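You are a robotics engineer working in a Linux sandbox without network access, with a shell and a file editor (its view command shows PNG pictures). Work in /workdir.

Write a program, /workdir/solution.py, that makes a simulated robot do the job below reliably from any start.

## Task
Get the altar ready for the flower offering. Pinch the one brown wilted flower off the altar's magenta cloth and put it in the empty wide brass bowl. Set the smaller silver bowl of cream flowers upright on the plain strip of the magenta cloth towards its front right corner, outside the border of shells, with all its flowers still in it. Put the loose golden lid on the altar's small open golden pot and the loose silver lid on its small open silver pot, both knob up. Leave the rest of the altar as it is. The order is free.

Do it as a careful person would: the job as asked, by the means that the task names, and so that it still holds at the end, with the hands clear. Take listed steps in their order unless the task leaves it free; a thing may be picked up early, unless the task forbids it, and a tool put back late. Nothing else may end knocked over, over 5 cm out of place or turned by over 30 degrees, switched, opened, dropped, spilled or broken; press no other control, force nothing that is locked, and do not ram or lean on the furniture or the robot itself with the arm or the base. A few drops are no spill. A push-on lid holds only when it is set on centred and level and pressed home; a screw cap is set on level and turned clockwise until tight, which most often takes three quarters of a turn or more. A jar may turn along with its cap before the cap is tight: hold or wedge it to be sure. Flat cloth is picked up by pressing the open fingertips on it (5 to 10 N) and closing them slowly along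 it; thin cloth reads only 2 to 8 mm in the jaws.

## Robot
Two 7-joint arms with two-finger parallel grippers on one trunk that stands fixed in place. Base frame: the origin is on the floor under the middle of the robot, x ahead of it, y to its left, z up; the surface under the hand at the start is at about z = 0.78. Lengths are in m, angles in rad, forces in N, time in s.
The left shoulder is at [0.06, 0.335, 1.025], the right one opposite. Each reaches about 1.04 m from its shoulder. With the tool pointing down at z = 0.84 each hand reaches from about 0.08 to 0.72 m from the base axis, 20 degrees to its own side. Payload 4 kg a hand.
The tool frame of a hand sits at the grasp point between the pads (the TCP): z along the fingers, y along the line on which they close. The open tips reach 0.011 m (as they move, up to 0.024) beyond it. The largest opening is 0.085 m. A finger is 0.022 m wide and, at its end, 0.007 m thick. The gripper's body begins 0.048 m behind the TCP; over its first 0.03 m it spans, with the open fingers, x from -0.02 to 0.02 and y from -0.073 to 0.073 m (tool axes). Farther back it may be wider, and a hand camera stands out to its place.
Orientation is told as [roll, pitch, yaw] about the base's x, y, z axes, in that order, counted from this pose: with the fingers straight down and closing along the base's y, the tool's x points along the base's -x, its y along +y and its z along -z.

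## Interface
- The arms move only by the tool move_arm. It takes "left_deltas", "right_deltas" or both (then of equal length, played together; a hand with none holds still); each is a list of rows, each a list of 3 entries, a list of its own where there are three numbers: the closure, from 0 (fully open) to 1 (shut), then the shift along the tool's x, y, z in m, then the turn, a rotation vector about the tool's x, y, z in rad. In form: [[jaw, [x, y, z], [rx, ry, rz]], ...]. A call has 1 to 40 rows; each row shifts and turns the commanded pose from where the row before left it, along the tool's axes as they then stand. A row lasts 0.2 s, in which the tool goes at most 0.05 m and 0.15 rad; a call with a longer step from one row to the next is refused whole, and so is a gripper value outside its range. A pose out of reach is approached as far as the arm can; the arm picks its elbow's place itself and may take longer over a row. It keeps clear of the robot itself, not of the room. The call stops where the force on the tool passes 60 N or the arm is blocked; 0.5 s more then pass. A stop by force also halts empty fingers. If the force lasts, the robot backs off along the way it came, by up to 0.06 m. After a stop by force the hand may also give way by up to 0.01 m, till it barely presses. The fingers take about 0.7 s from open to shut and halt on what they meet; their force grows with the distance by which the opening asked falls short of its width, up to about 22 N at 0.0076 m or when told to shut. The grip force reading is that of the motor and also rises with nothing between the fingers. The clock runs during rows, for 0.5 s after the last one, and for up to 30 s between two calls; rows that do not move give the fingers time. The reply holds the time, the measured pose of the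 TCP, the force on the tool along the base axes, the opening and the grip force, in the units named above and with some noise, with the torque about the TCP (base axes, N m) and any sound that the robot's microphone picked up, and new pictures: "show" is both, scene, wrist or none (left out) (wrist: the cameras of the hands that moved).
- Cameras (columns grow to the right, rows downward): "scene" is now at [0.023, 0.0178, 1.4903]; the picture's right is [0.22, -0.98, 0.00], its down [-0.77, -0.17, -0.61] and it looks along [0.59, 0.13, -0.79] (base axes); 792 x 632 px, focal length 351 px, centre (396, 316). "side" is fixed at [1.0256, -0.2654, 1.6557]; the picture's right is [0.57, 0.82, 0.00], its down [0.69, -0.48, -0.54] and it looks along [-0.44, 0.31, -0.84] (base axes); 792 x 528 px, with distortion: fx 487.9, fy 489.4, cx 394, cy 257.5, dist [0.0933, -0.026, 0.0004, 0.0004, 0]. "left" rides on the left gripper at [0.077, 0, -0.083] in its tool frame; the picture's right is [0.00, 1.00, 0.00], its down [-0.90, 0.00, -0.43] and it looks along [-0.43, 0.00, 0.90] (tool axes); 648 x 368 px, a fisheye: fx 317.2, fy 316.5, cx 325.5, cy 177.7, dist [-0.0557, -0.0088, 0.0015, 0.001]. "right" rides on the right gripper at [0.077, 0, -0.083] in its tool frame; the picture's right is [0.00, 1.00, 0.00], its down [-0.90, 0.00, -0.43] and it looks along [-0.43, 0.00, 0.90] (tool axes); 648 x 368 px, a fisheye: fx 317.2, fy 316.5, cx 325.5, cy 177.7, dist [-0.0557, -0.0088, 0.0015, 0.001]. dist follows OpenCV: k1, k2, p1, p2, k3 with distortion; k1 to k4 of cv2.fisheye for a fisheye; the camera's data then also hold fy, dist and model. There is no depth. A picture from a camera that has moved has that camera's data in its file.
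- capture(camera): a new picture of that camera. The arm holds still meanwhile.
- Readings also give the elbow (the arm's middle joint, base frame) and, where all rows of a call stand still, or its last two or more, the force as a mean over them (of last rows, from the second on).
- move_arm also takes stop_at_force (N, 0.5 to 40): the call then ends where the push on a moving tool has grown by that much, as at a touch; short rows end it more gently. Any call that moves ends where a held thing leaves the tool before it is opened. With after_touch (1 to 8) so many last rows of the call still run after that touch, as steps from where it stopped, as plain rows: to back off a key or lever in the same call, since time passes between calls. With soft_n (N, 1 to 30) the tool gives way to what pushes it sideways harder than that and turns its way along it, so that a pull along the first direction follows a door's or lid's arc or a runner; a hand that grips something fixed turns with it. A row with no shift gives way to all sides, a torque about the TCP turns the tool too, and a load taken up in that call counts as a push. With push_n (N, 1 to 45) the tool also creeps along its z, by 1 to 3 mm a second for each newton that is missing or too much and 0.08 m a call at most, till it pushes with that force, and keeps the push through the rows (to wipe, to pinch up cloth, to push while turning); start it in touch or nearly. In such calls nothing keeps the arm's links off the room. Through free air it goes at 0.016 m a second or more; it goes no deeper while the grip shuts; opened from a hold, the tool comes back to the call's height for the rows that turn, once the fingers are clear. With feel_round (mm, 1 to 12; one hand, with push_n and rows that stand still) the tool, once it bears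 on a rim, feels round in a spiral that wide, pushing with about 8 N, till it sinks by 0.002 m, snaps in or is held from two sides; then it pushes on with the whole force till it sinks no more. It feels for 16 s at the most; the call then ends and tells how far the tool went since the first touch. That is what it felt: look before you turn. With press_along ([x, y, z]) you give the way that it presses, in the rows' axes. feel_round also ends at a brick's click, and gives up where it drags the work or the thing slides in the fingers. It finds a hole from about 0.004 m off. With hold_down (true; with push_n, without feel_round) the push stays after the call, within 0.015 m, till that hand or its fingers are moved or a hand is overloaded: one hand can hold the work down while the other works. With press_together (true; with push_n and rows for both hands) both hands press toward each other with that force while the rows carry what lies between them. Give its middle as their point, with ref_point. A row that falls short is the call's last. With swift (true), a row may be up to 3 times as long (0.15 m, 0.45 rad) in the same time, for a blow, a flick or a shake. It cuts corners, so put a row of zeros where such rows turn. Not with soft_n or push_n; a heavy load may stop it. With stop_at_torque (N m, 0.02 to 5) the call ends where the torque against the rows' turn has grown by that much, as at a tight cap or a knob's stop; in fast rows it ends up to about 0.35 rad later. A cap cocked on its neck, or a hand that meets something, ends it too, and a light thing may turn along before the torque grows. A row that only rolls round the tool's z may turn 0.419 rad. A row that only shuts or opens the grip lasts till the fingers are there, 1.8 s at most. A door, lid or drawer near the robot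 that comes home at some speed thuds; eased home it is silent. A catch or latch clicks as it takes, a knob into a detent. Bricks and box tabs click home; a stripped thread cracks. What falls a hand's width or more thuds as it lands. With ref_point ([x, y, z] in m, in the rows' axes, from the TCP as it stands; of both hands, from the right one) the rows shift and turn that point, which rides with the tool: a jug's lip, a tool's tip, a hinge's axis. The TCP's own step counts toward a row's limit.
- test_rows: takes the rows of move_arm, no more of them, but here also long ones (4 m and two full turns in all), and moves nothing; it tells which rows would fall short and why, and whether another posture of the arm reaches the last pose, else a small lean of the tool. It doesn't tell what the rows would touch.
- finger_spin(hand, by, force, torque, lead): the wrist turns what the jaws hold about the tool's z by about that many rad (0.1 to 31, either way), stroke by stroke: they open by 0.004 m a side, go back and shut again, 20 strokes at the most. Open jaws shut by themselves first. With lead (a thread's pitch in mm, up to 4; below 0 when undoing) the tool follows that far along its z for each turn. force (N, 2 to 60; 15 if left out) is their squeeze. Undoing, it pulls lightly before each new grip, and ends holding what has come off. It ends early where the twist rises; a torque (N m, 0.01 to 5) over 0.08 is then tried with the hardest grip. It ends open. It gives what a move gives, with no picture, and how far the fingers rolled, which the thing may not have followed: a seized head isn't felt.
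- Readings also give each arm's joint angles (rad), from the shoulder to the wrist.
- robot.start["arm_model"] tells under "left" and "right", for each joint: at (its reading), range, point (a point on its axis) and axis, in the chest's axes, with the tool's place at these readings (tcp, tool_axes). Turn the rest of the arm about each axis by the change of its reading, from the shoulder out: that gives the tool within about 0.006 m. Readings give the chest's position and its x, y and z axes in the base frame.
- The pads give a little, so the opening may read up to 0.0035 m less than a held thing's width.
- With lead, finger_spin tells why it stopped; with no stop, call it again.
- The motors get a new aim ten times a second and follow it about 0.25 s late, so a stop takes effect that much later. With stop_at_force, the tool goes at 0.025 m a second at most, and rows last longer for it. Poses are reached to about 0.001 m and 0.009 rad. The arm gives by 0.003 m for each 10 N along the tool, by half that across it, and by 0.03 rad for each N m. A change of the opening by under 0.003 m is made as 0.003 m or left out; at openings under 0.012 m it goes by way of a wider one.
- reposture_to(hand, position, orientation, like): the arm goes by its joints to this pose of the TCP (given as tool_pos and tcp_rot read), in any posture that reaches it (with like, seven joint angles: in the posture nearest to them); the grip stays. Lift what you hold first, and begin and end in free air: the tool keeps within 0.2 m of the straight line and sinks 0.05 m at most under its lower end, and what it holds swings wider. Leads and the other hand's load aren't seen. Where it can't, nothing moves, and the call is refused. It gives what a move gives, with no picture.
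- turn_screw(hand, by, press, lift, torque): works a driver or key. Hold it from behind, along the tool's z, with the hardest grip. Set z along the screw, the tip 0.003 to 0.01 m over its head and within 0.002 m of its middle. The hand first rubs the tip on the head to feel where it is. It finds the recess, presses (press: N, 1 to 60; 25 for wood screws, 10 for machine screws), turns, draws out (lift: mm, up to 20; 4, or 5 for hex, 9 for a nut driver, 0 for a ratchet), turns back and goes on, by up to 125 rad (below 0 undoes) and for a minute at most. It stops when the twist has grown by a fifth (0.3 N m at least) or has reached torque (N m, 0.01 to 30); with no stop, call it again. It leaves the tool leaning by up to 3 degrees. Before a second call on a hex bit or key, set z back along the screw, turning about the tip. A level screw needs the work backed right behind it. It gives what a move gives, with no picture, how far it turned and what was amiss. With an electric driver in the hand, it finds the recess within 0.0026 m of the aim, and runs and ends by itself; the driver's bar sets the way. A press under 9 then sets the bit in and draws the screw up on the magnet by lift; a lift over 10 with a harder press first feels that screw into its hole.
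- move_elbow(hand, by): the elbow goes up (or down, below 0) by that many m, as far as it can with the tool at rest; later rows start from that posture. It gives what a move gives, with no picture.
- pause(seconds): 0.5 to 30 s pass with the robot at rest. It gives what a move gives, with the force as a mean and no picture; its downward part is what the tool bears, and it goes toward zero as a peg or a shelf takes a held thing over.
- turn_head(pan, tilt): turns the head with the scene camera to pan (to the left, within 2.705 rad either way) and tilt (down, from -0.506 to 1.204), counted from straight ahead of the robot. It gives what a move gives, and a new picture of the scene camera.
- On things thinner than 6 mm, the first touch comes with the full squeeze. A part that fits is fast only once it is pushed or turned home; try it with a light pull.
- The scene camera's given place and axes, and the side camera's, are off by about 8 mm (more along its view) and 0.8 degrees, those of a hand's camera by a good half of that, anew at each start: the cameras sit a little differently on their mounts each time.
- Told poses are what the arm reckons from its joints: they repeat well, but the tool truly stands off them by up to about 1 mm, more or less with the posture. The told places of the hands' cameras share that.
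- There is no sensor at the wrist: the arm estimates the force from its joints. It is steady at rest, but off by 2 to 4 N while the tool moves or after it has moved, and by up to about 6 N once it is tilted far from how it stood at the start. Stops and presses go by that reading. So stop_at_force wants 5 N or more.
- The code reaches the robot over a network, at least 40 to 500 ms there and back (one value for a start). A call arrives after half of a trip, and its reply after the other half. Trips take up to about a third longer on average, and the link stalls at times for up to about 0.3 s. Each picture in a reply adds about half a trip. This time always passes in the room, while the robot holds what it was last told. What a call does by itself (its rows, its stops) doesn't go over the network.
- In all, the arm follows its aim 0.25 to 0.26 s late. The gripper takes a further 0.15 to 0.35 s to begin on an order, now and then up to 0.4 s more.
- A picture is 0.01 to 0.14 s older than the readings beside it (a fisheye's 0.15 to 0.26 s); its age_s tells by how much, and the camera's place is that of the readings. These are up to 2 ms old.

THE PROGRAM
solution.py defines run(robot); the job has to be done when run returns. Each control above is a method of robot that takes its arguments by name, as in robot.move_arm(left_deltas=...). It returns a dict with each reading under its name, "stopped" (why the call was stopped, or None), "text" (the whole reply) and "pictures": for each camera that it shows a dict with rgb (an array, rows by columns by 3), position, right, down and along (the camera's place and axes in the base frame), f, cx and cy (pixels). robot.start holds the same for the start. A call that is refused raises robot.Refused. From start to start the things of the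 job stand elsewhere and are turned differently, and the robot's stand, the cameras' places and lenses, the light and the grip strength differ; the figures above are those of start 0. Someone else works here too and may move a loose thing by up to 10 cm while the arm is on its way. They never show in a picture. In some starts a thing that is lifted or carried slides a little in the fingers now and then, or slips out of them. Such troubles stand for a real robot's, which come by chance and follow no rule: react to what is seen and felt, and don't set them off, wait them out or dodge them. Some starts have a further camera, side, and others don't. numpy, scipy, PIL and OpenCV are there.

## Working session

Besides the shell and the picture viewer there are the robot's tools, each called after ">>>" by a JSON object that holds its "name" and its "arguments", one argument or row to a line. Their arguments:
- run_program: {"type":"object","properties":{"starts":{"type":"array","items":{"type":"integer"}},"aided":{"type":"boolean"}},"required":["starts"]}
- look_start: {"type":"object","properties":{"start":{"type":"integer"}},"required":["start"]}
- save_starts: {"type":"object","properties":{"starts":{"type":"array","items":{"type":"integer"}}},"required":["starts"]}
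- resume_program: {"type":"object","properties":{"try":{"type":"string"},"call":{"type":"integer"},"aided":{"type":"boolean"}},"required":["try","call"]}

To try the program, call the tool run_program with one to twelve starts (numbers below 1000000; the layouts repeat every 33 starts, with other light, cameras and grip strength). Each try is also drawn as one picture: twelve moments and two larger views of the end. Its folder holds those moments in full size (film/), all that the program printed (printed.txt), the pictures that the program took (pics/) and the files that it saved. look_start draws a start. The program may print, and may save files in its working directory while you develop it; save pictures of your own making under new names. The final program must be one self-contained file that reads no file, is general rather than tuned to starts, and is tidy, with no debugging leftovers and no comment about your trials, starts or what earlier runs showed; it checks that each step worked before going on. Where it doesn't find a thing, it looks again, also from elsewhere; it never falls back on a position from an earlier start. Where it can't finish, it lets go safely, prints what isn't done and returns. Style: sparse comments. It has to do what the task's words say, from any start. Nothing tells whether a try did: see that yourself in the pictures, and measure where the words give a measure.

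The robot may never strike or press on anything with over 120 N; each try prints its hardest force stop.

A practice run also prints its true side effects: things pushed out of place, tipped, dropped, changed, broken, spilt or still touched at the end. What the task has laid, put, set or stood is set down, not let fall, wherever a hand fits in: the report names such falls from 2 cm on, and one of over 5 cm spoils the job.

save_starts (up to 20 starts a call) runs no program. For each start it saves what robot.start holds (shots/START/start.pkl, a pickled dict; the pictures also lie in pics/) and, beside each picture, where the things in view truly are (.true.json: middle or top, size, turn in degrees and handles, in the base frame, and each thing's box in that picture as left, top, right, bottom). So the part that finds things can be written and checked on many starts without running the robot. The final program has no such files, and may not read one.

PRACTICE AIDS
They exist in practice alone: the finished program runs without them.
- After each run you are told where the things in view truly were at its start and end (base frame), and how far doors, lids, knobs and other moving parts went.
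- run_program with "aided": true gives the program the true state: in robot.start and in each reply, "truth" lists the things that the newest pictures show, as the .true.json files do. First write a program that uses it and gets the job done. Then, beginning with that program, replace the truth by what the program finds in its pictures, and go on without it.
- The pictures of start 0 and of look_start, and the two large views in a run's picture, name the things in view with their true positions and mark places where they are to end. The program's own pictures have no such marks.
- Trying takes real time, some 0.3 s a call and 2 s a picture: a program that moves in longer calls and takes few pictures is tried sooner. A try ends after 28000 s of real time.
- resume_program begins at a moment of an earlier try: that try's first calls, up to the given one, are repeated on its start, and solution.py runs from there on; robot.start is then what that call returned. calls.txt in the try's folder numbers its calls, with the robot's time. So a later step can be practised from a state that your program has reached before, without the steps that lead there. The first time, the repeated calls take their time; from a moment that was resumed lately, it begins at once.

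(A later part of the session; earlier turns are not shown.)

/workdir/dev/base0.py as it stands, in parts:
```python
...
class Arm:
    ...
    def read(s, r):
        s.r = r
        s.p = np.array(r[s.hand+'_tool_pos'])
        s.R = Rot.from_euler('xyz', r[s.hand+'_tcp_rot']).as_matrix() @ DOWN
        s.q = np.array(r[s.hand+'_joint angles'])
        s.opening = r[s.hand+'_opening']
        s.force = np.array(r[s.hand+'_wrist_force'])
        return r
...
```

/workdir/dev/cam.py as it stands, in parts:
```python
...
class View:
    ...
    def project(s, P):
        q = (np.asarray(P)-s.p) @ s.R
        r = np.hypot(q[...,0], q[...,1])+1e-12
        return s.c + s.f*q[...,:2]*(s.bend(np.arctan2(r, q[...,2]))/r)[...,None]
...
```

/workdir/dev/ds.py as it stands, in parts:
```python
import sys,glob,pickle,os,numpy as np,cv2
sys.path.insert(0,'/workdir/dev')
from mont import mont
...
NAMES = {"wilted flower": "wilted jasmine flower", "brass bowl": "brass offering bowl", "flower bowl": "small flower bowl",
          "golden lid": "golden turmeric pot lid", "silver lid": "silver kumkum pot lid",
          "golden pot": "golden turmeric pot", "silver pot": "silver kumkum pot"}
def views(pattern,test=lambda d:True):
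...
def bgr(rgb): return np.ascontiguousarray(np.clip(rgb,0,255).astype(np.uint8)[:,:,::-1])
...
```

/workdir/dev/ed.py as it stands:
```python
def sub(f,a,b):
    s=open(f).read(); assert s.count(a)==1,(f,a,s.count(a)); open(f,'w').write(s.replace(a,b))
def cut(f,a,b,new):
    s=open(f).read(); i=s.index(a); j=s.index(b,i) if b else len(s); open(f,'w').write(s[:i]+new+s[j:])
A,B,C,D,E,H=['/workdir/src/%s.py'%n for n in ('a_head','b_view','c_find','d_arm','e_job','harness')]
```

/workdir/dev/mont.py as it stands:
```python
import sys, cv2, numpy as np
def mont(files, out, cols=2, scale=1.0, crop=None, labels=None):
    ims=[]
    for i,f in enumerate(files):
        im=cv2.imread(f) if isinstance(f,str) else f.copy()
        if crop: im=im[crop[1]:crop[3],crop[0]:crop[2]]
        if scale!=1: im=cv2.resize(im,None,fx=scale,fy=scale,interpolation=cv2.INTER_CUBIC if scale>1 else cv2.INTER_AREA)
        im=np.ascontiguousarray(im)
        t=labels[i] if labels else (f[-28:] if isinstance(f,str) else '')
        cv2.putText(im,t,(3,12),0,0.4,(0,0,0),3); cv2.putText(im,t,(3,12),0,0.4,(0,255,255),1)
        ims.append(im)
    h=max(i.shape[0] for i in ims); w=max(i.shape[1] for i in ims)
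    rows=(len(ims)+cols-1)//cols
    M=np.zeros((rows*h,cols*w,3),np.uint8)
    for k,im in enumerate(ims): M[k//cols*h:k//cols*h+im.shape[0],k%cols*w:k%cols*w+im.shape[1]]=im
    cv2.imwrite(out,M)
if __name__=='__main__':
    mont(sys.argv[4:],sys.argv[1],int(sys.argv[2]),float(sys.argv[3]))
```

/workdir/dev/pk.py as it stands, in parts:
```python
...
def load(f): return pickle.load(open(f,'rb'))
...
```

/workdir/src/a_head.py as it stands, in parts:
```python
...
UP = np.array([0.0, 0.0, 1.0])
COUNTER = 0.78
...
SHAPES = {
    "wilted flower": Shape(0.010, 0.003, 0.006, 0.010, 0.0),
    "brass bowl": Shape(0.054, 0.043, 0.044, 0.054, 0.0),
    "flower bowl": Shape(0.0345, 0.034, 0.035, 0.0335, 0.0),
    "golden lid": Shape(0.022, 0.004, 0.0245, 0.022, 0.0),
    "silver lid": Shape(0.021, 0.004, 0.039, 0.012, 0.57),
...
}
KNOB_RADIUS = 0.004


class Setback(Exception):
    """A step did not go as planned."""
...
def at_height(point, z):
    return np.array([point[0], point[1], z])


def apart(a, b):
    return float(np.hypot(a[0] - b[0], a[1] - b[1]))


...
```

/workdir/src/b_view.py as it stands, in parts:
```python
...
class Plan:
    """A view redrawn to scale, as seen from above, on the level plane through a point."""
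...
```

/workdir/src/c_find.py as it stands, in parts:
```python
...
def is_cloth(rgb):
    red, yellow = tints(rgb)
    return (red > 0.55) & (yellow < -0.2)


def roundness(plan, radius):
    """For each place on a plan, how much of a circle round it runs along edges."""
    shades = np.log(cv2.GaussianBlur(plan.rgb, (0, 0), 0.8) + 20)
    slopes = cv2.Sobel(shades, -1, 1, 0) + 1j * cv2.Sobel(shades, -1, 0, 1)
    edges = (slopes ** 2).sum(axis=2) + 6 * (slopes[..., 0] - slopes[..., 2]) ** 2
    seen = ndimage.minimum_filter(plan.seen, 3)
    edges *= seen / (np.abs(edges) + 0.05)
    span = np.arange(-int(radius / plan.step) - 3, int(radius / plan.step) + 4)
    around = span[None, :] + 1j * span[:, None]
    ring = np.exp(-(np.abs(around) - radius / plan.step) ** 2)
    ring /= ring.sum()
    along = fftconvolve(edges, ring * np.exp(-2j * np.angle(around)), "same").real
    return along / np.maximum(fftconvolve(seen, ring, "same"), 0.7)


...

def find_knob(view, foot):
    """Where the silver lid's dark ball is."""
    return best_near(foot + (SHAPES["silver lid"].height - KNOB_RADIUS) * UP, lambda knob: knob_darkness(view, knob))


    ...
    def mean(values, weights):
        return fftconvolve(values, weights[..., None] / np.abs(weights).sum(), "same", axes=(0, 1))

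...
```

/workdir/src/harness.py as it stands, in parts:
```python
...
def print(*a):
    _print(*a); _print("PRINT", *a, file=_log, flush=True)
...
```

>>> {"name": "run_program", "arguments": {
  "starts": [34,36,38,39,40,41],
  "aided": true
}}

```text
start 34: the program ran to its end; ended at 540 s after 336 calls; force stops 0; side effects: kumkum pot lid was dropped, not set down; turmeric pot lid was dropped, not set down; picture: runs/033_start34/film.png
truly, at the start (base frame, m): wilted jasmine flower middle [0.72, -0.241, 0.857], turned -90.0 degrees; brass offering bowl middle [0.515, -0.135, 0.802], turned -90.0 degrees; small flower bowl middle [0.62, -0.051, 0.797], turned -90.0 degrees; magenta cloth top [0.765, -0.263, 0.855], turned -92.0 degrees; golden turmeric pot lid middle [0.347, 0.077, 0.792], turned -101.0 degrees; golden turmeric pot middle [0.742, 0.17, 0.868], turned 68.0 degrees; silver kumkum pot lid middle [0.482, 0.331, 0.799], turned 7.0 degrees; silver kumkum pot middle [0.848, 0.146, 0.867], turned -90.0 degrees; white tube rack middle [0.517, -0.425, 0.9], turned -88.0 degrees; shallow white basket middle [0.517, -0.425, 0.953], turned -88.0 degrees; teaspoon middle [0.495, 0.035, 0.787], turned -82.0 degrees; cowrie shell middle [0.708, 0.09, 0.86], turned 92.0 degrees; cowrie shell middle [0.706, 0.068, 0.859], turned 93.0 degrees; oiled cotton wick middle [0.682, 0.26, 0.824], turned -70.0 degrees; cowrie shell middle [0.707, 0.038, 0.86], turned -97.0 degrees; cowrie shell middle [0.728, 0.096, 0.859], turned 1.0 degrees
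truly, at the end (base frame, m): wilted jasmine flower middle [0.72, -0.241, 0.857], turned -90.0 degrees; brass offering bowl middle [0.515, -0.135, 0.802], turned -90.0 degrees; small flower bowl middle [0.62, -0.051, 0.797], turned -90.0 degrees; magenta cloth top [0.765, -0.263, 0.855], turned -92.0 degrees; golden turmeric pot lid middle [0.685, 0.132, 0.792], turned -151.0 degrees; golden turmeric pot middle [0.742, 0.17, 0.868], turned 68.0 degrees; silver kumkum pot lid middle [0.715, 0.171, 0.792], turned 98.0 degrees; silver kumkum pot middle [0.848, 0.146, 0.867], turned -90.0 degrees; white tube rack middle [0.517, -0.425, 0.9], turned -88.0 degrees; shallow white basket middle [0.517, -0.425, 0.953], turned -88.0 degrees; tamarind paste dish middle [0.51, 0.44, 0.787], turned -90.0 degrees; long cotton wick middle [0.537, 0.562, 0.84], turned -150.0 degrees; brass oil lamp middle [0.55, 0.57, 0.815], turned -150.0 degrees; soap paste dish middle [0.51, -0.628, 0.787], turned -90.0 degrees; steel water pot middle [0.635, -0.482, 0.813], turned -90.0 degrees
(emulated drop) silver lid [0.645 0.197 0.917] 0.016
the silver lid slipped out of the fingers
the silver lid is not where it was
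the silver lid is out of reach
the silver lid is out of reach
the silver lid is not where it was
the silver lid is out of reach
(emulated drop) golden lid [0.652 0.172 0.922] 0.009
the golden lid slipped out of the fingers
the golden lid is nowhere to be seen
Not done: the silver lid onto its pot
Not done: the golden lid onto its pot
END golden off 69 z 0.792 tilt 0; silver off 135 z 0.792 tilt 115; flower off 231; bowl off 257 tilt 0

start 36: the program ran to its end; ended at 908 s after 531 calls; force stops 0; side effects: kumkum pot lid was dropped, not set down; turmeric pot lid was dropped, not set down; picture: runs/033_start36/film.png
truly, at the start (base frame, m): wilted jasmine flower middle [0.704, -0.302, 0.857], turned 154.0 degrees; brass offering bowl middle [0.496, -0.191, 0.802], turned -31.0 degrees; small flower bowl middle [0.62, -0.101, 0.797], turned -90.0 degrees; magenta cloth top [0.765, -0.312, 0.855], turned -92.0 degrees; golden turmeric pot lid middle [0.511, 0.111, 0.792], turned 107.0 degrees; golden turmeric pot middle [0.76, 0.116, 0.868], turned -46.0 degrees; silver kumkum pot lid middle [0.37, 0.162, 0.799], turned 82.0 degrees; silver kumkum pot middle [0.859, 0.117, 0.867], turned 55.0 degrees; white tube rack middle [0.517, -0.475, 0.9], turned -88.0 degrees; shallow white basket middle [0.517, -0.475, 0.953], turned -88.0 degrees; cowrie shell middle [0.696, -0.223, 0.86], turned 92.0 degrees; cream jasmine flower middle [0.602, -0.101, 0.808], turned -24.0 degrees; cowrie shell middle [0.698, -0.198, 0.859], turned 87.0 degrees; cream jasmine flower middle [0.614, -0.118, 0.808], turned 13.0 degrees; cowrie shell middle [0.699, -0.172, 0.86], turned -93.0 degrees; cream jasmine flower middle [0.605, -0.109, 0.802],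 turned -178.0 degrees
truly, at the end (base frame, m): wilted jasmine flower middle [0.704, -0.302, 0.857], turned 154.0 degrees; brass offering bowl middle [0.496, -0.191, 0.802], turned -31.0 degrees; small flower bowl middle [0.62, -0.101, 0.797], turned -90.0 degrees; magenta cloth top [0.765, -0.312, 0.855], turned -92.0 degrees; golden turmeric pot lid middle [0.637, 0.098, 0.791], turned 54.0 degrees; golden turmeric pot middle [0.76, 0.116, 0.868], turned -46.0 degrees; silver kumkum pot lid middle [0.617, 0.133, 0.792], turned 66.0 degrees; silver kumkum pot middle [0.859, 0.117, 0.867], turned 55.0 degrees; cowrie shell middle [0.754, 0.046, 0.86], turned 5.0 degrees; cowrie shell middle [0.778, 0.047, 0.86], turned -7.0 degrees; cowrie shell middle [0.728, 0.046, 0.859], turned 1.0 degrees; cowrie shell middle [0.708, 0.041, 0.86], turned 92.0 degrees; cowrie shell middle [0.8, 0.049, 0.859], turned 1.0 degrees; tiny red bangle middle [0.758, 0.021, 0.856], turned 165.0 degrees; tiny red bangle middle [0.743, 0.018, 0.856], turned -178.0 degrees; tiny red bangle middle [0.777, 0.014, 0.856], turned 148.0 degrees
(emulated drop) silver lid [0.662 0.131 0.919] 0.002
the silver lid slipped out of the fingers
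the silver lid is not where it was
the silver lid is not where it was
the silver lid is not where it was
the silver lid is not where it was
the silver lid is not where it was
(emulated drop) golden lid [0.656 0.12  0.91 ] 0.003
the golden lid slipped out of the fingers
the golden lid is not where it was
the golden lid is not where it was
the golden lid is not where it was
the golden lid is not where it was
the left hand did not get where it should
the left hand did not get where it should
the left hand did not get where it should
the left hand did not get where it should
the left hand did not get where it should
the left hand did not get where it should
the left hand did not get where it should
Not done: the silver lid onto its pot
Not done: the golden lid onto its pot
END golden off 124 z 0.791 tilt 130; silver off 243 z 0.792 tilt 114; flower off 236; bowl off 256 tilt 0

start 38: the program ran to its end; ended at 519 s after 284 calls; force stops 0; side effects: kumkum pot lid was dropped, not set down; picture: runs/033_start38/film.png
truly, at the start (base frame, m): wilted jasmine flower middle [0.77, -0.241, 0.857], turned -90.0 degrees; brass offering bowl middle [0.546, -0.127, 0.802], turned 109.0 degrees; small flower bowl middle [0.67, -0.051, 0.797], turned -90.0 degrees; magenta cloth top [0.815, -0.263, 0.855], turned -92.0 degrees; golden turmeric pot lid middle [0.596, 0.2, 0.792], turned -169.0 degrees; golden turmeric pot middle [0.805, 0.158, 0.868], turned 179.0 degrees; silver kumkum pot lid middle [0.458, 0.336, 0.799], turned -8.0 degrees; silver kumkum pot middle [0.873, 0.153, 0.867], turned 49.0 degrees; white tube rack middle [0.567, -0.425, 0.9], turned -88.0 degrees; shallow white basket middle [0.567, -0.425, 0.953], turned -88.0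 degrees; teaspoon middle [0.545, 0.035, 0.787], turned -82.0 degrees; cream jasmine flower middle [0.652, -0.051, 0.808], turned -24.0 degrees; cream jasmine flower middle [0.664, -0.069, 0.808], turned 13.0 degrees; tamarind paste dish middle [0.56, 0.44, 0.787], turned -90.0 degrees; cowrie shell middle [0.746, -0.173, 0.86], turned 92.0 degrees; cowrie shell middle [0.748, -0.148, 0.859], turned 87.0 degrees
truly, at the end (base frame, m): wilted jasmine flower middle [0.77, -0.241, 0.857], turned -90.0 degrees; brass offering bowl middle [0.546, -0.127, 0.802], turned 109.0 degrees; small flower bowl middle [0.67, -0.051, 0.797], turned -90.0 degrees; magenta cloth top [0.815, -0.263, 0.855], turned -92.0 degrees; golden turmeric pot lid middle [0.804, 0.158, 0.89], turned -159.0 degrees; golden turmeric pot middle [0.804, 0.158, 0.868], turned 179.0 degrees; silver kumkum pot lid middle [0.703, 0.209, 0.792], turned -128.0 degrees; silver kumkum pot middle [0.873, 0.153, 0.867], turned 49.0 degrees; white tube rack middle [0.567, -0.425, 0.9], turned -88.0 degrees; shallow white basket middle [0.567, -0.425, 0.953], turned -88.0 degrees; tamarind paste dish middle [0.56, 0.44, 0.787], turned -90.0 degrees; long cotton wick middle [0.587, 0.562, 0.84], turned -150.0 degrees; brass oil lamp middle [0.6, 0.57, 0.815], turned -150.0 degrees
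(emulated drop) silver lid [0.714 0.205 0.918] 0.017
the silver lid slipped out of the fingers
the silver lid is out of reach
the silver lid is out of reach
the silver lid is out of reach
the silver lid is not where it was
the silver lid is not where it was
(emulated drop) golden lid [0.604 0.193 0.872] 0.014
the golden lid slipped out of the fingers
Not done: the silver lid onto its pot
END golden off 0 z 0.89 tilt 0; silver off 179 z 0.792 tilt 114; flower off 251; bowl off 257 tilt 0

start 39: the program ran to its end; ended at 694 s after 412 calls; force stops 0; side effects: turmeric pot lid was dropped, not set down; kumkum pot lid was dropped, not set down; picture: runs/033_start39/film.png
truly, at the start (base frame, m): wilted jasmine flower middle [0.72, -0.241, 0.857], turned -90.0 degrees; brass offering bowl middle [0.515, -0.135, 0.802], turned -90.0 degrees; small flower bowl middle [0.62, -0.051, 0.797], turned -90.0 degrees; magenta cloth top [0.765, -0.262, 0.855], turned -92.0 degrees; golden turmeric pot lid middle [0.398, 0.159, 0.792], turned -122.0 degrees; golden turmeric pot middle [0.721, 0.169, 0.868], turned -75.0 degrees; silver kumkum pot lid middle [0.405, 0.326, 0.799], turned -98.0 degrees; silver kumkum pot middle [0.831, 0.161, 0.867], turned 5.0 degrees; white tube rack middle [0.517, -0.425, 0.9], turned -88.0 degrees; shallow white basket middle [0.517, -0.425, 0.953], turned -88.0 degrees; teaspoon middle [0.495, 0.035, 0.787], turned -82.0 degrees; cowrie shell middle [0.708, 0.091, 0.86], turned 92.0 degrees; soap paste dish middle [0.51, -0.628, 0.787], turned -90.0 degrees; cowrie shell middle [0.706, 0.068, 0.859], turned 93.0 degrees; cowrie shell middle [0.728, 0.096, 0.859], turned 1.0 degrees; cowrie shell middle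 [0.707, 0.038, 0.86], turned -97.0 degrees
truly, at the end (base frame, m): wilted jasmine flower middle [0.72, -0.24, 0.857], turned -90.0 degrees; brass offering bowl middle [0.515, -0.135, 0.802], turned -90.0 degrees; small flower bowl middle [0.62, -0.051, 0.797], turned -90.0 degrees; magenta cloth top [0.765, -0.262, 0.855], turned -92.0 degrees; golden turmeric pot lid middle [0.332, 0.393, 0.791], turned 170.0 degrees; golden turmeric pot middle [0.721, 0.169, 0.868], turned -75.0 degrees; silver kumkum pot lid middle [0.665, 0.181, 0.799], turned -102.0 degrees; silver kumkum pot middle [0.831, 0.161, 0.867], turned 5.0 degrees; white tube rack middle [0.517, -0.425, 0.9], turned -88.0 degrees; shallow white basket middle [0.517, -0.425, 0.953], turned -88.0 degrees; tamarind paste dish middle [0.51, 0.44, 0.787], turned -90.0 degrees; long cotton wick middle [0.536, 0.562, 0.84], turned -150.0 degrees; brass oil lamp middle [0.55, 0.57, 0.815], turned -150.0 degrees; soap paste dish middle [0.51, -0.628, 0.787], turned -90.0 degrees; steel water pot middle [0.636, -0.482, 0.813], turned -90.0 degrees
truly, parts that move: top left drawer unit drawer slides from 0 (shut) to 470 (open) mm: 0 at the start, 0 to 0 on the way, 0 at the end
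(emulated drop) silver lid [0.654 0.195 0.929] 0.009
the silver lid slipped out of the fingers
the silver lid is out of reach
the silver lid is out of reach
the silver lid is out of reach
the silver lid is out of reach
the silver lid is out of reach
(emulated drop) golden lid [0.658 0.184 0.933] 0.002
the golden lid slipped out of the fingers
the golden lid is not where it was
the golden lid is not where it was
the golden lid is not where it was
the golden lid is not where it was
the golden lid is not where it was
Not done: the silver lid onto its pot
Not done: the golden lid onto its pot
END golden off 449 z 0.791 tilt 130; silver off 167 z 0.799 tilt 0; flower off 230; bowl off 256 tilt 0

start 40: the program ran to its end; ended at 321 s after 201 calls; force stops 0; side effects: turmeric pot lid was dropped, not set down; picture: runs/033_start40/film.png
truly, at the start (base frame, m): wilted jasmine flower middle [0.702, -0.205, 0.858], turned -58.0 degrees; brass offering bowl middle [0.515, -0.085, 0.802], turned -90.0 degrees; small flower bowl middle [0.62, -0.001, 0.797], turned -90.0 degrees; magenta cloth top [0.765, -0.213, 0.855], turned -92.0 degrees; golden turmeric pot lid middle [0.377, 0.132, 0.792], turned 69.0 degrees; golden turmeric pot middle [0.711, 0.196, 0.868], turned 5.0 degrees; silver kumkum pot lid middle [0.332, 0.334, 0.799], turned 115.0 degrees; silver kumkum pot middle [0.803, 0.211, 0.867], turned -105.0 degrees; white tube rack middle [0.517, -0.375, 0.9], turned -88.0 degrees; shallow white basket middle [0.517, -0.375, 0.953], turned -88.0 degrees; cowrie shell middle [0.696, -0.123, 0.86], turned 92.0 degrees; cowrie shell middle [0.698, -0.098, 0.859], turned 87.0 degrees; cream jasmine flower middle [0.614, -0.019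, 0.808], turned 13.0 degrees; cream jasmine flower middle [0.602, -0.001, 0.808], turned -24.0 degrees; cowrie shell middle [0.699, -0.072, 0.86], turned -93.0 degrees; cowrie shell middle [0.706, -0.143, 0.86], turned -1.0 degrees
truly, at the end (base frame, m): wilted jasmine flower middle [0.702, -0.205, 0.858], turned -58.0 degrees; brass offering bowl middle [0.515, -0.085, 0.802], turned -90.0 degrees; small flower bowl middle [0.62, -0.001, 0.797], turned -90.0 degrees; magenta cloth top [0.765, -0.213, 0.855], turned -92.0 degrees; golden turmeric pot lid middle [0.647, 0.216, 0.791], turned -14.0 degrees; golden turmeric pot middle [0.711, 0.196, 0.868], turned 5.0 degrees; silver kumkum pot lid middle [0.804, 0.211, 0.896], turned 162.0 degrees; silver kumkum pot middle [0.803, 0.21, 0.867], turned -104.0 degrees; white tube rack middle [0.517, -0.375, 0.9], turned -88.0 degrees; shallow white basket middle [0.517, -0.375, 0.953], turned -88.0 degrees; tamarind paste dish middle [0.51, 0.49, 0.787], turned -90.0 degrees; long cotton wick middle [0.537, 0.612, 0.84], turned -150.0 degrees; soap paste dish middle [0.51, -0.578, 0.787], turned -90.0 degrees; brass oil lamp middle [0.55, 0.62, 0.815], turned -150.0 degrees; steel water pot middle [0.635, -0.432, 0.813], turned -90.0 degrees; steel water jug middle [0.55, -0.68, 0.843], turned -90.0 degrees
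(emulated drop) silver lid [0.651 0.224 0.933] 0.015
the silver lid slipped out of the fingers
(emulated drop) golden lid [0.656 0.208 0.935] 0.009
the golden lid slipped out of the fingers
the golden lid is not where it was
the golden lid is not where it was
the golden lid is not where it was
the golden lid is not where it was
the golden lid is not where it was
Not done: the golden lid onto its pot
END golden off 67 z 0.791 tilt 130; silver off 1 z 0.896 tilt 0; flower off 222; bowl off 257 tilt 0

start 41: the program ran to its end; ended at 564 s after 286 calls; force stops 0; side effects: kumkum pot lid was dropped, not set down; picture: runs/033_start41/film.png
truly, at the start (base frame, m): wilted jasmine flower middle [0.708, -0.244, 0.857], turned -18.0 degrees; brass offering bowl middle [0.5, -0.12, 0.802], turned 179.0 degrees; small flower bowl middle [0.62, -0.051, 0.797], turned -90.0 degrees; magenta cloth top [0.765, -0.263, 0.855], turned -92.0 degrees; golden turmeric pot lid middle [0.427, 0.094, 0.792], turned -40.0 degrees; golden turmeric pot middle [0.724, 0.172, 0.868], turned 48.0 degrees; silver kumkum pot lid middle [0.438, 0.165, 0.799], turned 89.0 degrees; silver kumkum pot middle [0.848, 0.146, 0.867], turned -90.0 degrees; white tube rack middle [0.517, -0.425, 0.9], turned -88.0 degrees; shallow white basket middle [0.517, -0.425, 0.953], turned -88.0 degrees; cowrie shell middle [0.696, -0.173, 0.86], turned 92.0 degrees; cowrie shell middle [0.706, -0.193, 0.86], turned -1.0 degrees; cowrie shell middle [0.698, -0.148, 0.859], turned 87.0 degrees; teaspoon middle [0.495, 0.035, 0.787], turned -82.0 degrees; cowrie shell middle [0.699, -0.122, 0.86], turned -93.0 degrees; cowrie shell middle [0.731, -0.193, 0.859], turned 177.0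 degrees
truly, at the end (base frame, m): wilted jasmine flower middle [0.708, -0.244, 0.857], turned -18.0 degrees; brass offering bowl middle [0.5, -0.12, 0.802], turned 179.0 degrees; small flower bowl middle [0.62, -0.051, 0.797], turned -90.0 degrees; magenta cloth top [0.765, -0.263, 0.855], turned -92.0 degrees; golden turmeric pot lid middle [0.724, 0.171, 0.89], turned -79.0 degrees; golden turmeric pot middle [0.724, 0.171, 0.868], turned 48.0 degrees; silver kumkum pot lid middle [0.7, 0.112, 0.799], turned 115.0 degrees; silver kumkum pot middle [0.848, 0.146, 0.867], turned -90.0 degrees; white tube rack middle [0.517, -0.425, 0.9], turned -88.0 degrees; shallow white basket middle [0.517, -0.425, 0.953], turned -88.0 degrees; teaspoon middle [0.495, 0.035, 0.787], turned -82.0 degrees; cowrie shell middle [0.707, 0.038, 0.86], turned -97.0 degrees; cowrie shell middle [0.706, 0.068, 0.859], turned 93.0 degrees; cowrie shell middle [0.705, 0.009, 0.86], turned 101.0 degrees; cowrie shell middle [0.708, 0.091, 0.86], turned 92.0 degrees; cowrie shell middle [0.705, -0.017, 0.86], turned 80.0 degrees
(emulated drop) silver lid [0.65  0.149 0.924] 0.01
the silver lid slipped out of the fingers
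the silver lid is not where it was
the silver lid is out of reach
the silver lid is out of reach
the silver lid is not where it was
the left hand did not get where it should
(emulated drop) golden lid [0.647 0.174 0.928] 0.015
the golden lid slipped out of the fingers
the left hand did not get where it should
the left hand did not get where it should
the left hand did not get where it should
the left hand did not get where it should
the left hand did not get where it should
the left hand did not get where it should
Not done: the silver lid onto its pot
END golden off 0 z 0.89 tilt 0; silver off 152 z 0.799 tilt 0; flower off 242; bowl off 257 tilt 0
```

```bash
cd /workdir && cp dev/sol_031.py solution.py; for s in 36 41; do echo == $s; n=$(grep -n "did not get" runs/033_start$s/log.txt | head -1 | cut -d: -f1); sed -n "$((n-8)),$((n+5))p" runs/033_start$s/log.txt | grep -v "^      T\|VIEW" | sed 's/, / /g;s/ w 0.* q / q /' | cut -c1-260; done; for s in 34 38 39 41; do echo == $s; sed -n '/silver lid slipped/,/emulated drop) golden/p' runs/033_start$s/log.txt | grep "S silver lid [01]" | sed 's/ *S silver lid//;s/err.*//' | awk '{gsub(/[][]/,""); k=sprintf("%.2f %.2f %.3f",$2,$3,$4); n[k]++; if($1>m[k])m[k]=$1} END{for(k in n) printf "%s x%d max %s; ",k,n[k],m[k]; print ""}'; done
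```

```text
== 36
     S golden lid None
     S golden lid None
508 874.6 follow<travel<view_from l 9 [0.4846 0.086 1.0113] q [2.9 -0.6 1.7 1.9 1.1 1.2 -1.5] 
     S golden lid None
     S golden lid None
     S golden lid None
511 880.4 follow<travel<view_from l 12 [0.8162 0.0842 1.0338] q [3.1 -1.2 1.6 1.1 1.8 1.3 -1.0] left hand out of reach approached as far as the arm can: row 10 (row 10: joint 1 at its end (1 is at the shoulder); short by 0.017 m and 0.017 rad)
PRINT the left hand did not get where it should
513 883.1 grip<let_go<attempt l 3 [0.8161 0.0843 1.0341] q [3.1 -1.1 1.6 1.1 1.8 1.3 -1.0] 
514 884.5 follow<travel<park l 12 [0.8046 0.0821 1.0376] q [3.1 -1.2 1.6 1.1 1.8 1.4 -1.0] left hand out of reach approached as far as the arm can: row 2 (row 2: joint 1 at its end (1 is at the shoulder); short by 0.026 m and 0.052 rad)
PRINT the left hand did not get where it should
516 887.2 grip<let_go<attempt l 3 [0.8047 0.0823 1.0379] q [3.1 -1.2 1.6 1.1 1.8 1.4 -1.0] 
517 888.6 follow<travel<park l 12 [0.793 0.0808 1.041] q [3.1 -1.1 1.6 1.1 1.8 1.4 -1.0] left hand out of reach approached as far as the arm can: row 2 (row 2: joint 1 at its end (1 is at the shoulder); short by 0.025 m and 0.035 rad)
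== 41
     S silver lid None
220 446.9 follow<move<shift l 8 [0.4595 0.0221 0.9863] q [2.9 -0.6 1.8 1.8 0.9 0.9 -0.8] 
     S silver lid None
PRINT the silver lid is not where it was
224 452.9 grip<let_go<attempt l 3 [0.4594 0.0217 0.9859] q [2.9 -0.6 1.8 1.8 0.9 0.9 -0.8] 
225 455.2 follow<travel<view_from l 7 [0.462 0.0035 0.9708] q [3.1 -0.8 1.6 1.8 1.3 1.3 -1.5] left hand out of reach approached as far as the arm can: row 5 (row 5: joint 1 at its end (1 is at the shoulder); short by 0.007 m and 0.122 rad)
PRINT the left hand did not get where it should
227 458.3 grip<let_go<attempt l 3 [0.4619 0.0038 0.971] q [3.1 -0.8 1.6 1.8 1.3 1.3 -1.5] 
228 460.3 follow<move<shift l 5 [0.45 0.007 1.0286] q [3.0 -0.7 1.5 1.7 1.2 1.4 -1.4] 
229 462.8 follow<travel<close_in l 7 [0.4084 0.1047 0.8629] q [2.8 -1.0 1.6 2.2 1.4 1.2 -1.3] 
     S golden lid 0.94 [0.4262 0.0944 0.78  ] err [-0.8  0.4]
== 34
0.82 0.06 0.855 x3 max 0.64; 0.50 -0.01 0.780 x5 max 0.74; 0.83 -0.16 0.855 x5 max 0.65; 0.82 0.07 0.855 x1 max 0.63; 0.87 0.07 0.855 x4 max 0.76; 0.81 0.07 0.855 x5 max 0.76; 
== 38
0.92 0.07 0.855 x6 max 0.67; 0.87 0.07 0.855 x2 max 0.71; 0.55 -0.01 0.780 x4 max 0.67; 
== 39
0.50 -0.01 0.780 x5 max 0.73; 0.83 -0.16 0.855 x5 max 0.65; 0.82 0.07 0.855 x4 max 0.65; 0.87 0.07 0.855 x9 max 0.73; 0.81 0.07 0.855 x5 max 0.77; 
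== 41
0.50 -0.01 0.780 x4 max 0.74; 0.83 -0.16 0.855 x4 max 0.61; 0.73 -0.02 0.855 x1 max 0.61; 0.87 0.07 0.855 x4 max 0.71; 0.82 0.07 0.855 x5 max 0.7; 0.81 0.07 0.855 x4 max 0.7; 
```

```bash
cd /workdir && for s in 41; do echo == $s; grep -E "^[0-9]+ .* l [0-9]+ \[" runs/033_start$s/log.txt | awk '$1>60 && $1<226' | grep -E "view_from|elbow" | sed 's/, / /g;s/ w 0.* q / q /;s/follow<travel<//' | awk '{$2="";print}' | cut -c1-130; done; python3 - <<'E'
import pickle,numpy as np
s=pickle.load(open('/workdir/shots/0/start.pkl','rb'))
print(np.round(s['arm_model']['left']['range'],2).tolist())
E
```

```text
== 41
66  view_from l 5 [0.624 0.1473 0.9625] q [0.1 0.5 -0.5 1.6 0.7 0.7 -0.9]
69  view_from l 4 [0.5744 0.1972 0.9621] q [-0.1 0.4 -0.5 1.8 0.6 0.6 -0.8]
72  view_from l 6 [0.6744 0.1171 0.9615] q [0.1 0.7 -0.5 1.4 0.7 0.8 -0.8]
75  view_from l 5 [0.6199 0.175 1.0007] q [-0.0 0.4 -0.5 1.6 0.6 0.7 -0.8]
78  view_from l 7 [0.7141 0.1343 1.1373] q [0.1 0.5 -0.5 1.2 0.7 0.9 -0.8]
81  view_from l 9 [0.4877 0.1368 1.0114] q [0.1 0.2 -0.6 1.9 0.6 0.7 -1.0]
84  view_from l 12 [0.8737 0.1317 1.036] q [0.2 0.9 -0.4 0.9 0.8 0.8 -0.7]
87  view_from l 13 [0.4929 -0.0622 1.0113] q [0.6 0.5 -0.5 1.4 0.7 1.1 -1.3]
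90  view_from l 9 [0.3519 0.1788 1.0131] q [0.2 -0.1 -0.4 2.2 0.3 0.8 -0.8]
93  view_from l 8 [0.3292 -0.0406 1.0112] q [0.7 0.3 -0.7 1.7 0.7 1.1 -1.6]
96  view_from l 12 [0.332 0.3585 1.0155] q [0.3 -0.4 0.3 2.3 0.1 0.8 -0.0]
107  view_from l 7 [0.4636 -0.0071 0.9617] q [1.2 0.4 0.4 1.8 0.3 0.7 -1.0]
110  view_from l 4 [0.4138 0.0427 0.9626] q [1.3 0.3 0.5 2.0 0.4 0.7 -1.1]
113  view_from l 6 [0.513 -0.0385 0.9622] q [1.1 0.5 0.4 1.6 0.2 0.8 -0.9]
116  view_from l 4 [0.4944 -0.0632 1.0116] q [1.2 0.5 0.4 1.5 0.2 0.9 -1.0]
119  view_from l 7 [0.3284 -0.042 1.0132] q [1.5 0.3 0.4 1.8 0.3 1.0 -1.3]
122  view_from l 8 [0.4862 0.1374 1.0114] q [1.0 0.2 0.5 1.9 0.2 0.7 -0.7]
125  view_from l 6 [0.3525 0.1796 1.0125] q [1.2 -0.2 0.4 2.2 0.5 0.8 -1.1]
128  view_from l 9 [0.6206 0.1747 1.0] q [0.7 0.4 0.5 1.7 -0.1 0.6 -0.2]
131  view_from l 7 [0.7143 0.1339 1.1375] q [0.7 0.5 0.6 1.3 -0.1 0.8 -0.3]
134  view_from l 14 [0.3314 0.3582 1.0128] q [0.7 -0.5 0.6 2.3 0.4 0.8 -0.4]
137  view_from l 17 [0.8753 0.1339 1.0354] q [0.5 0.9 0.6 0.9 -0.3 0.7 -0.1]
148  view_from l 9 [0.8326 0.0667 0.9616] q [0.5 1.1 0.4 0.4 -0.3 1.2 -0.3]
151  view_from l 4 [0.7827 0.1163 0.9623] q [0.5 0.9 0.4 0.9 -0.2 1.0 -0.2]
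154  view_from l 5 [0.8741 0.1329 1.0367] q [0.5 0.9 0.5 0.9 -0.2 0.7 -0.2]
157  view_from l 7 [0.7143 0.1344 1.1375] q [0.8 0.5 0.6 1.3 -0.1 0.8 -0.3]
160  view_from l 7 [0.6203 0.1753 1.0007] q [0.7 0.4 0.5 1.7 -0.1 0.6 -0.2]
163  view_from l 6 [0.4864 0.1367 1.011] q [1.2 0.2 0.7 1.9 0.2 0.7 -0.6]
166  view_from l 8 [0.4955 -0.0642 1.0113] q [1.3 0.5 0.6 1.5 0.1 0.9 -0.8]
169  view_from l 10 [0.3512 0.1779 1.0126] q [1.5 -0.2 0.6 2.2 0.6 0.9 -1.2]
172  view_from l 8 [0.3286 -0.0413 1.0138] q [1.6 0.3 0.5 1.8 0.3 1.0 -1.3]
175  view_from l 13 [0.3322 0.359 1.0119] q [1.3 -0.7 0.7 2.3 0.8 1.1 -0.9]
186  view_from l 9 [0.8328 0.0661 0.9622] q [0.5 1.1 0.7 0.4 -0.6 1.3 -0.3]
189  view_from l 4 [0.783 0.1164 0.9628] q [0.6 0.9 0.7 0.9 -0.5 1.0 -0.1]
192  view_from l 5 [0.874 0.1322 1.0375] q [0.6 0.9 0.8 0.9 -0.6 0.7 -0.0]
195  view_from l 7 [0.7146 0.1357 1.137] q [0.9 0.5 0.9 1.3 -0.4 0.8 -0.1]
198  view_from l 7 [0.6206 0.1748 1.0] q [0.9 0.5 0.8 1.7 -0.4 0.7 0.0]
201  view_from l 6 [0.4864 0.1364 1.0107] q [1.5 0.3 1.1 1.9 -0.1 0.6 -0.4]
204  view_from l 7 [0.4943 -0.0635 1.0108] q [1.5 0.6 1.0 1.5 -0.3 0.9 -0.6]
205  mind_elbow<travel<view_from l 0 [0.4943 -0.0635 1.0109] q [1.3 0.5 0.6 1.5 0.1 0.9 -0.8] left hand out of reach approached as
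208  view_from l 10 [0.3518 0.1796 1.013] q [1.4 -0.2 0.6 2.2 0.5 0.9 -1.1]
211  view_from l 8 [0.3281 -0.0416 1.0131] q [1.5 0.3 0.4 1.8 0.3 1.0 -1.3]
214  view_from l 13 [0.3314 0.3591 1.0142] q [1.3 -0.7 0.7 2.3 0.7 1.1 -0.9]
225  view_from l 7 [0.462 0.0035 0.9708] q [3.1 -0.8 1.6 1.8 1.3 1.3 -1.5] left hand out of reach approached as far as the arm can
[[-3.05, 3.05], [-2.2, 2.2], [-3.05, 3.05], [0.03, 2.53], [-3.05, 3.05], [-2.04, 2.04], [-3.05, 3.05]]
```

```bash
cd /workdir && cat > /tmp/p.py <<'E'
import sys; sys.path.insert(0,'/workdir/dev')
from ds import *
cases=[(34,'silver',[0.715,0.171]),(34,'golden',[0.685,0.132]),(36,'silver',[0.617,0.133]),(36,'golden',[0.637,0.098]),(38,'silver',[0.703,0.209]),(39,'silver',[0.665,0.181]),(40,'golden',[0.647,0.216]),(41,'silver',[0.7,0.112])]
cols=[]; keep=[]
for s,m,P in cases:
    L=open(f'runs/033_start{s}/log.txt').read(); L=L[L.index(m+' lid slipped'):]; n=int(L[L.index('VIEW'):].split()[1])
    vs=[v for v in views(f'033_start{s}',lambda d:'search' in d['where']) if n<=int(v.tag[-3:])<n+11]
    keep.append((s,m,P,[v.d for v in vs]))
    ims=[]
    for v in (vs[0],vs[1],min(vs,key=lambda v:apart(v.position,[0.35,0.17]))):
        p=v.project(np.array([*P,0.795])).astype(int)
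        im=cv2.copyMakeBorder(bgr(v.rgb),300,300,300,300,cv2.BORDER_CONSTANT); p=np.clip(p,-200,[800,560])+300
        c=cv2.resize(im[p[1]-45:p[1]+45,p[0]-45:p[0]+45],None,fx=2,fy=2,interpolation=cv2.INTER_CUBIC)
        cv2.putText(c,v.tag[3:]+m[0],(5,15),0,0.5,(0,255,255),1); ims.append(c)
    cols.append(np.vstack(ims))
cv2.imwrite('/tmp/a.png',np.hstack(cols)); pickle.dump(keep,open('dev/tipped.pkl','wb'))
E
python3 /tmp/p.py
```

```text
(no output)
```

View /tmp/a.png

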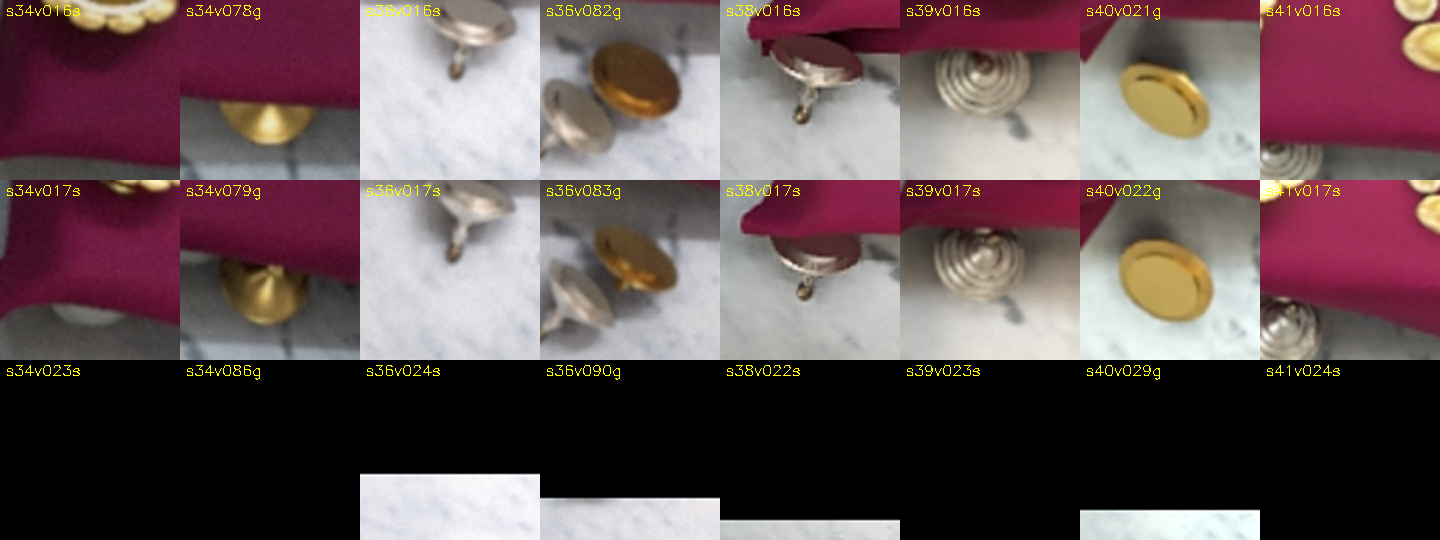

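```bash
cd /workdir && cat > /tmp/e.py <<'E'
import sys; sys.path.insert(0,'/workdir/dev')
from ed import *
cut(C,'def roundness(','    span = np.arange(-int(radius','''def find_edges(plan):
    """A plan's edges as complex numbers, no longer than one, at twice the angle of their normals."""
    shades = np.log(cv2.GaussianBlur(plan.rgb, (0, 0), 0.8) + 20)
    slopes = cv2.Sobel(shades, -1, 1, 0) + 1j * cv2.Sobel(shades, -1, 0, 1)
    edges = (slopes ** 2).sum(axis=2) + 6 * (slopes[..., 0] - slopes[..., 2]) ** 2
    seen = ndimage.minimum_filter(plan.seen, 3)
    return edges * seen / (np.abs(edges) + 0.05), seen


def roundness(plan, radius):
    """For each place on a plan, how much of a circle round it runs along edges."""
    edges, seen = find_edges(plan)
''')
sub(C,'''def find_knob(view''','''def find_fallen(views, name, middle, reach, allowed):
    """The middle of the rim and the axis of a lid that lies on its side or half under the cloth, or None."""
    shape, angles = SHAPES[name], np.linspace(0, 2 * np.pi, 24, endpoint=False)
    plans = [Plan(view, middle, reach + 0.06, 0.001) for view in views]
    for plan in plans:
        plan.seen &= ~is_cloth(plan.rgb)
    maps = [(view.position - middle, plan.half, *find_edges(plan)) for view, plan in zip(views, plans)]

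    def best_of(places, heading, lean):
        axes = Rotation.from_euler("yz", [lean, heading]).as_matrix()
        rim = shape.radius * np.column_stack([np.cos(angles), np.sin(angles)]) @ axes[:, :2].T
        centres = places + max(rim[:, 2].max(), shape.rim) * UP
        along = in_sight = 0
        for eye, half, edges, seen in maps:
            rays = centres[:, None] + rim - middle - eye
            rows, columns = np.moveaxis(half - 1000 * (eye[:2] - rays[..., :2] * eye[2] / rays[..., 2:]), -1, 0)
            tangents = np.roll(columns + 1j * rows, 1, axis=1) - np.roll(columns + 1j * rows, -1, axis=1)
            cells = tuple(np.clip(np.round([rows, columns]).astype(int), 0, 2 * half))
            along -= (edges[cells] * tangents.conj() / tangents).real.mean(axis=1)
            in_sight += seen[cells].mean(axis=1)
        merits = along / np.maximum(in_sight, 0.6 * len(views))
        return merits.max(), centres[merits.argmax()], heading, lean

    grid = plans[0].points[60:-60:2, 60:-60:2].reshape(-1, 3)
    poses = [(0.0, 0.0)] + [(heading, TIPPED[name]) for heading in angles]
    _, centre, heading, lean = max((best_of(grid[allowed(grid)], *pose) for pose in poses), key=lambda fit: fit[0])
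    grid = Plan(views[0], at_height(centre, middle[2]), 0.002, 0.0005).points.reshape(-1, 3)
    return max((best_of(grid, heading + turn, lean) for turn in np.linspace(-0.2, 0.2, 9)), key=lambda fit: fit[0])


def find_knob(view''')
sub(A,'KNOB_RADIUS = 0.004\n','''KNOB_RADIUS = 0.004
# How far a lid's axis is from upright when it rests on its rim and its knob.
TIPPED = {"golden lid": 2.27, "silver lid": 2.0}
''')
E
python3 /tmp/e.py; cat > dev/t3.py <<'E'
import sys,time; sys.path.insert(0,'/workdir/dev')
from ds import *
ims=[]
for s,m,P,ds in pickle.load(open('/workdir/dev/tipped.pkl','rb')):
    vs=[View(d['picture'],d['mount'],d['tool']) for d in ds[:3]]; name=m+' lid'
    t=[(t['centre'],t['tilt']) for d in ds for t in d['truth'] if t['name']==NAMES[name]]
    t0=time.time(); r=find_fallen(vs,name,at_height(vs[0].position,COUNTER),0.12,lambda p:p[...,0]<(0.745 if s==38 else 0.695))
    print(s,m,t[:1],np.round(r[0],2),np.round(r[1],4),np.round(r[2:],2),round(time.time()-t0,1))
    r2=find_fallen(vs,name,at_height(vs[0].position,COUNTER),0.12,lambda p:(p[...,0]<(0.745 if s==38 else 0.695))&(np.linalg.norm(p[...,:2]-r[1][:2],axis=-1)>0.035)); print('     next',np.round(r2[0],2),np.round(r2[1],3))
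    a=np.linspace(0,2*np.pi,30); ax=Rotation.from_euler("yz",[r[3],r[2]]).as_matrix()
    pts=np.vstack([r[1]+SHAPES[name].radius*np.column_stack([np.cos(a),np.sin(a)])@ax[:,:2].T,r[1]+ax[:,2]*(SHAPES[name].height-0.008)])
    col=[]
    for v in vs[:2]:
        p=v.project(r[1]).astype(int); im=cv2.copyMakeBorder(bgr(v.rgb),300,300,300,300,cv2.BORDER_CONSTANT)
        c=cv2.resize(im[p[1]+255:p[1]+345,p[0]+255:p[0]+345],None,fx=2,fy=2,interpolation=cv2.INTER_CUBIC)
        for q in (v.project(pts)-p+45)*2: cv2.circle(c,tuple(np.round(q).astype(int)),1,(0,255,0),-1)
        col.append(c)
    ims.append(np.vstack(col))
cv2.imwrite('/tmp/a.png',np.hstack(ims))
E
python3 dev/t3.py
```

```text
34 silver [([0.715, 0.171, 0.792], 115)] 0.83 [0.59   0.2963 0.7991] [4.92 2.  ] 1.7
     next 0.82 [0.643 0.304 0.799]
34 golden [([0.685, 0.132, 0.792], 0)] 0.75 [0.6789 0.1372 0.7968] [5.61 2.27] 1.6
     next 0.48 [0.664 0.282 0.797]
36 silver [([0.638, 0.127, 0.792], 115)] 0.71 [0.6515 0.1231 0.7991] [2.83 2.  ] 1.4
     next 0.51 [0.659 0.011 0.799]
36 golden [([0.637, 0.098, 0.791], 130)] 0.96 [0.6436 0.0957 0.7968] [2.67 2.27] 1.4
     next 0.57 [0.619 0.129 0.784]
38 silver [([0.703, 0.209, 0.792], 114)] 0.89 [0.6952 0.311  0.7991] [4.76 2.  ] 1.3
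     next 0.84 [0.607 0.2   0.799]
39 silver [([0.675, 0.184, 0.799], 0)] 0.8 [0.6416 0.3045 0.7991] [4.81 2.  ] 1.5
     next 0.73 [0.675 0.186 0.784]
40 golden [([0.647, 0.216, 0.791], 130)] 0.98 [0.643  0.2194 0.7968] [5.61 2.27] 1.4
     next 0.54 [0.675 0.264 0.797]
41 silver [([0.677, 0.145, 0.799], 0)] 0.76 [0.6749 0.1461 0.784 ] [0. 0.] 1.4
     next 0.53 [0.663 0.211 0.799]
```

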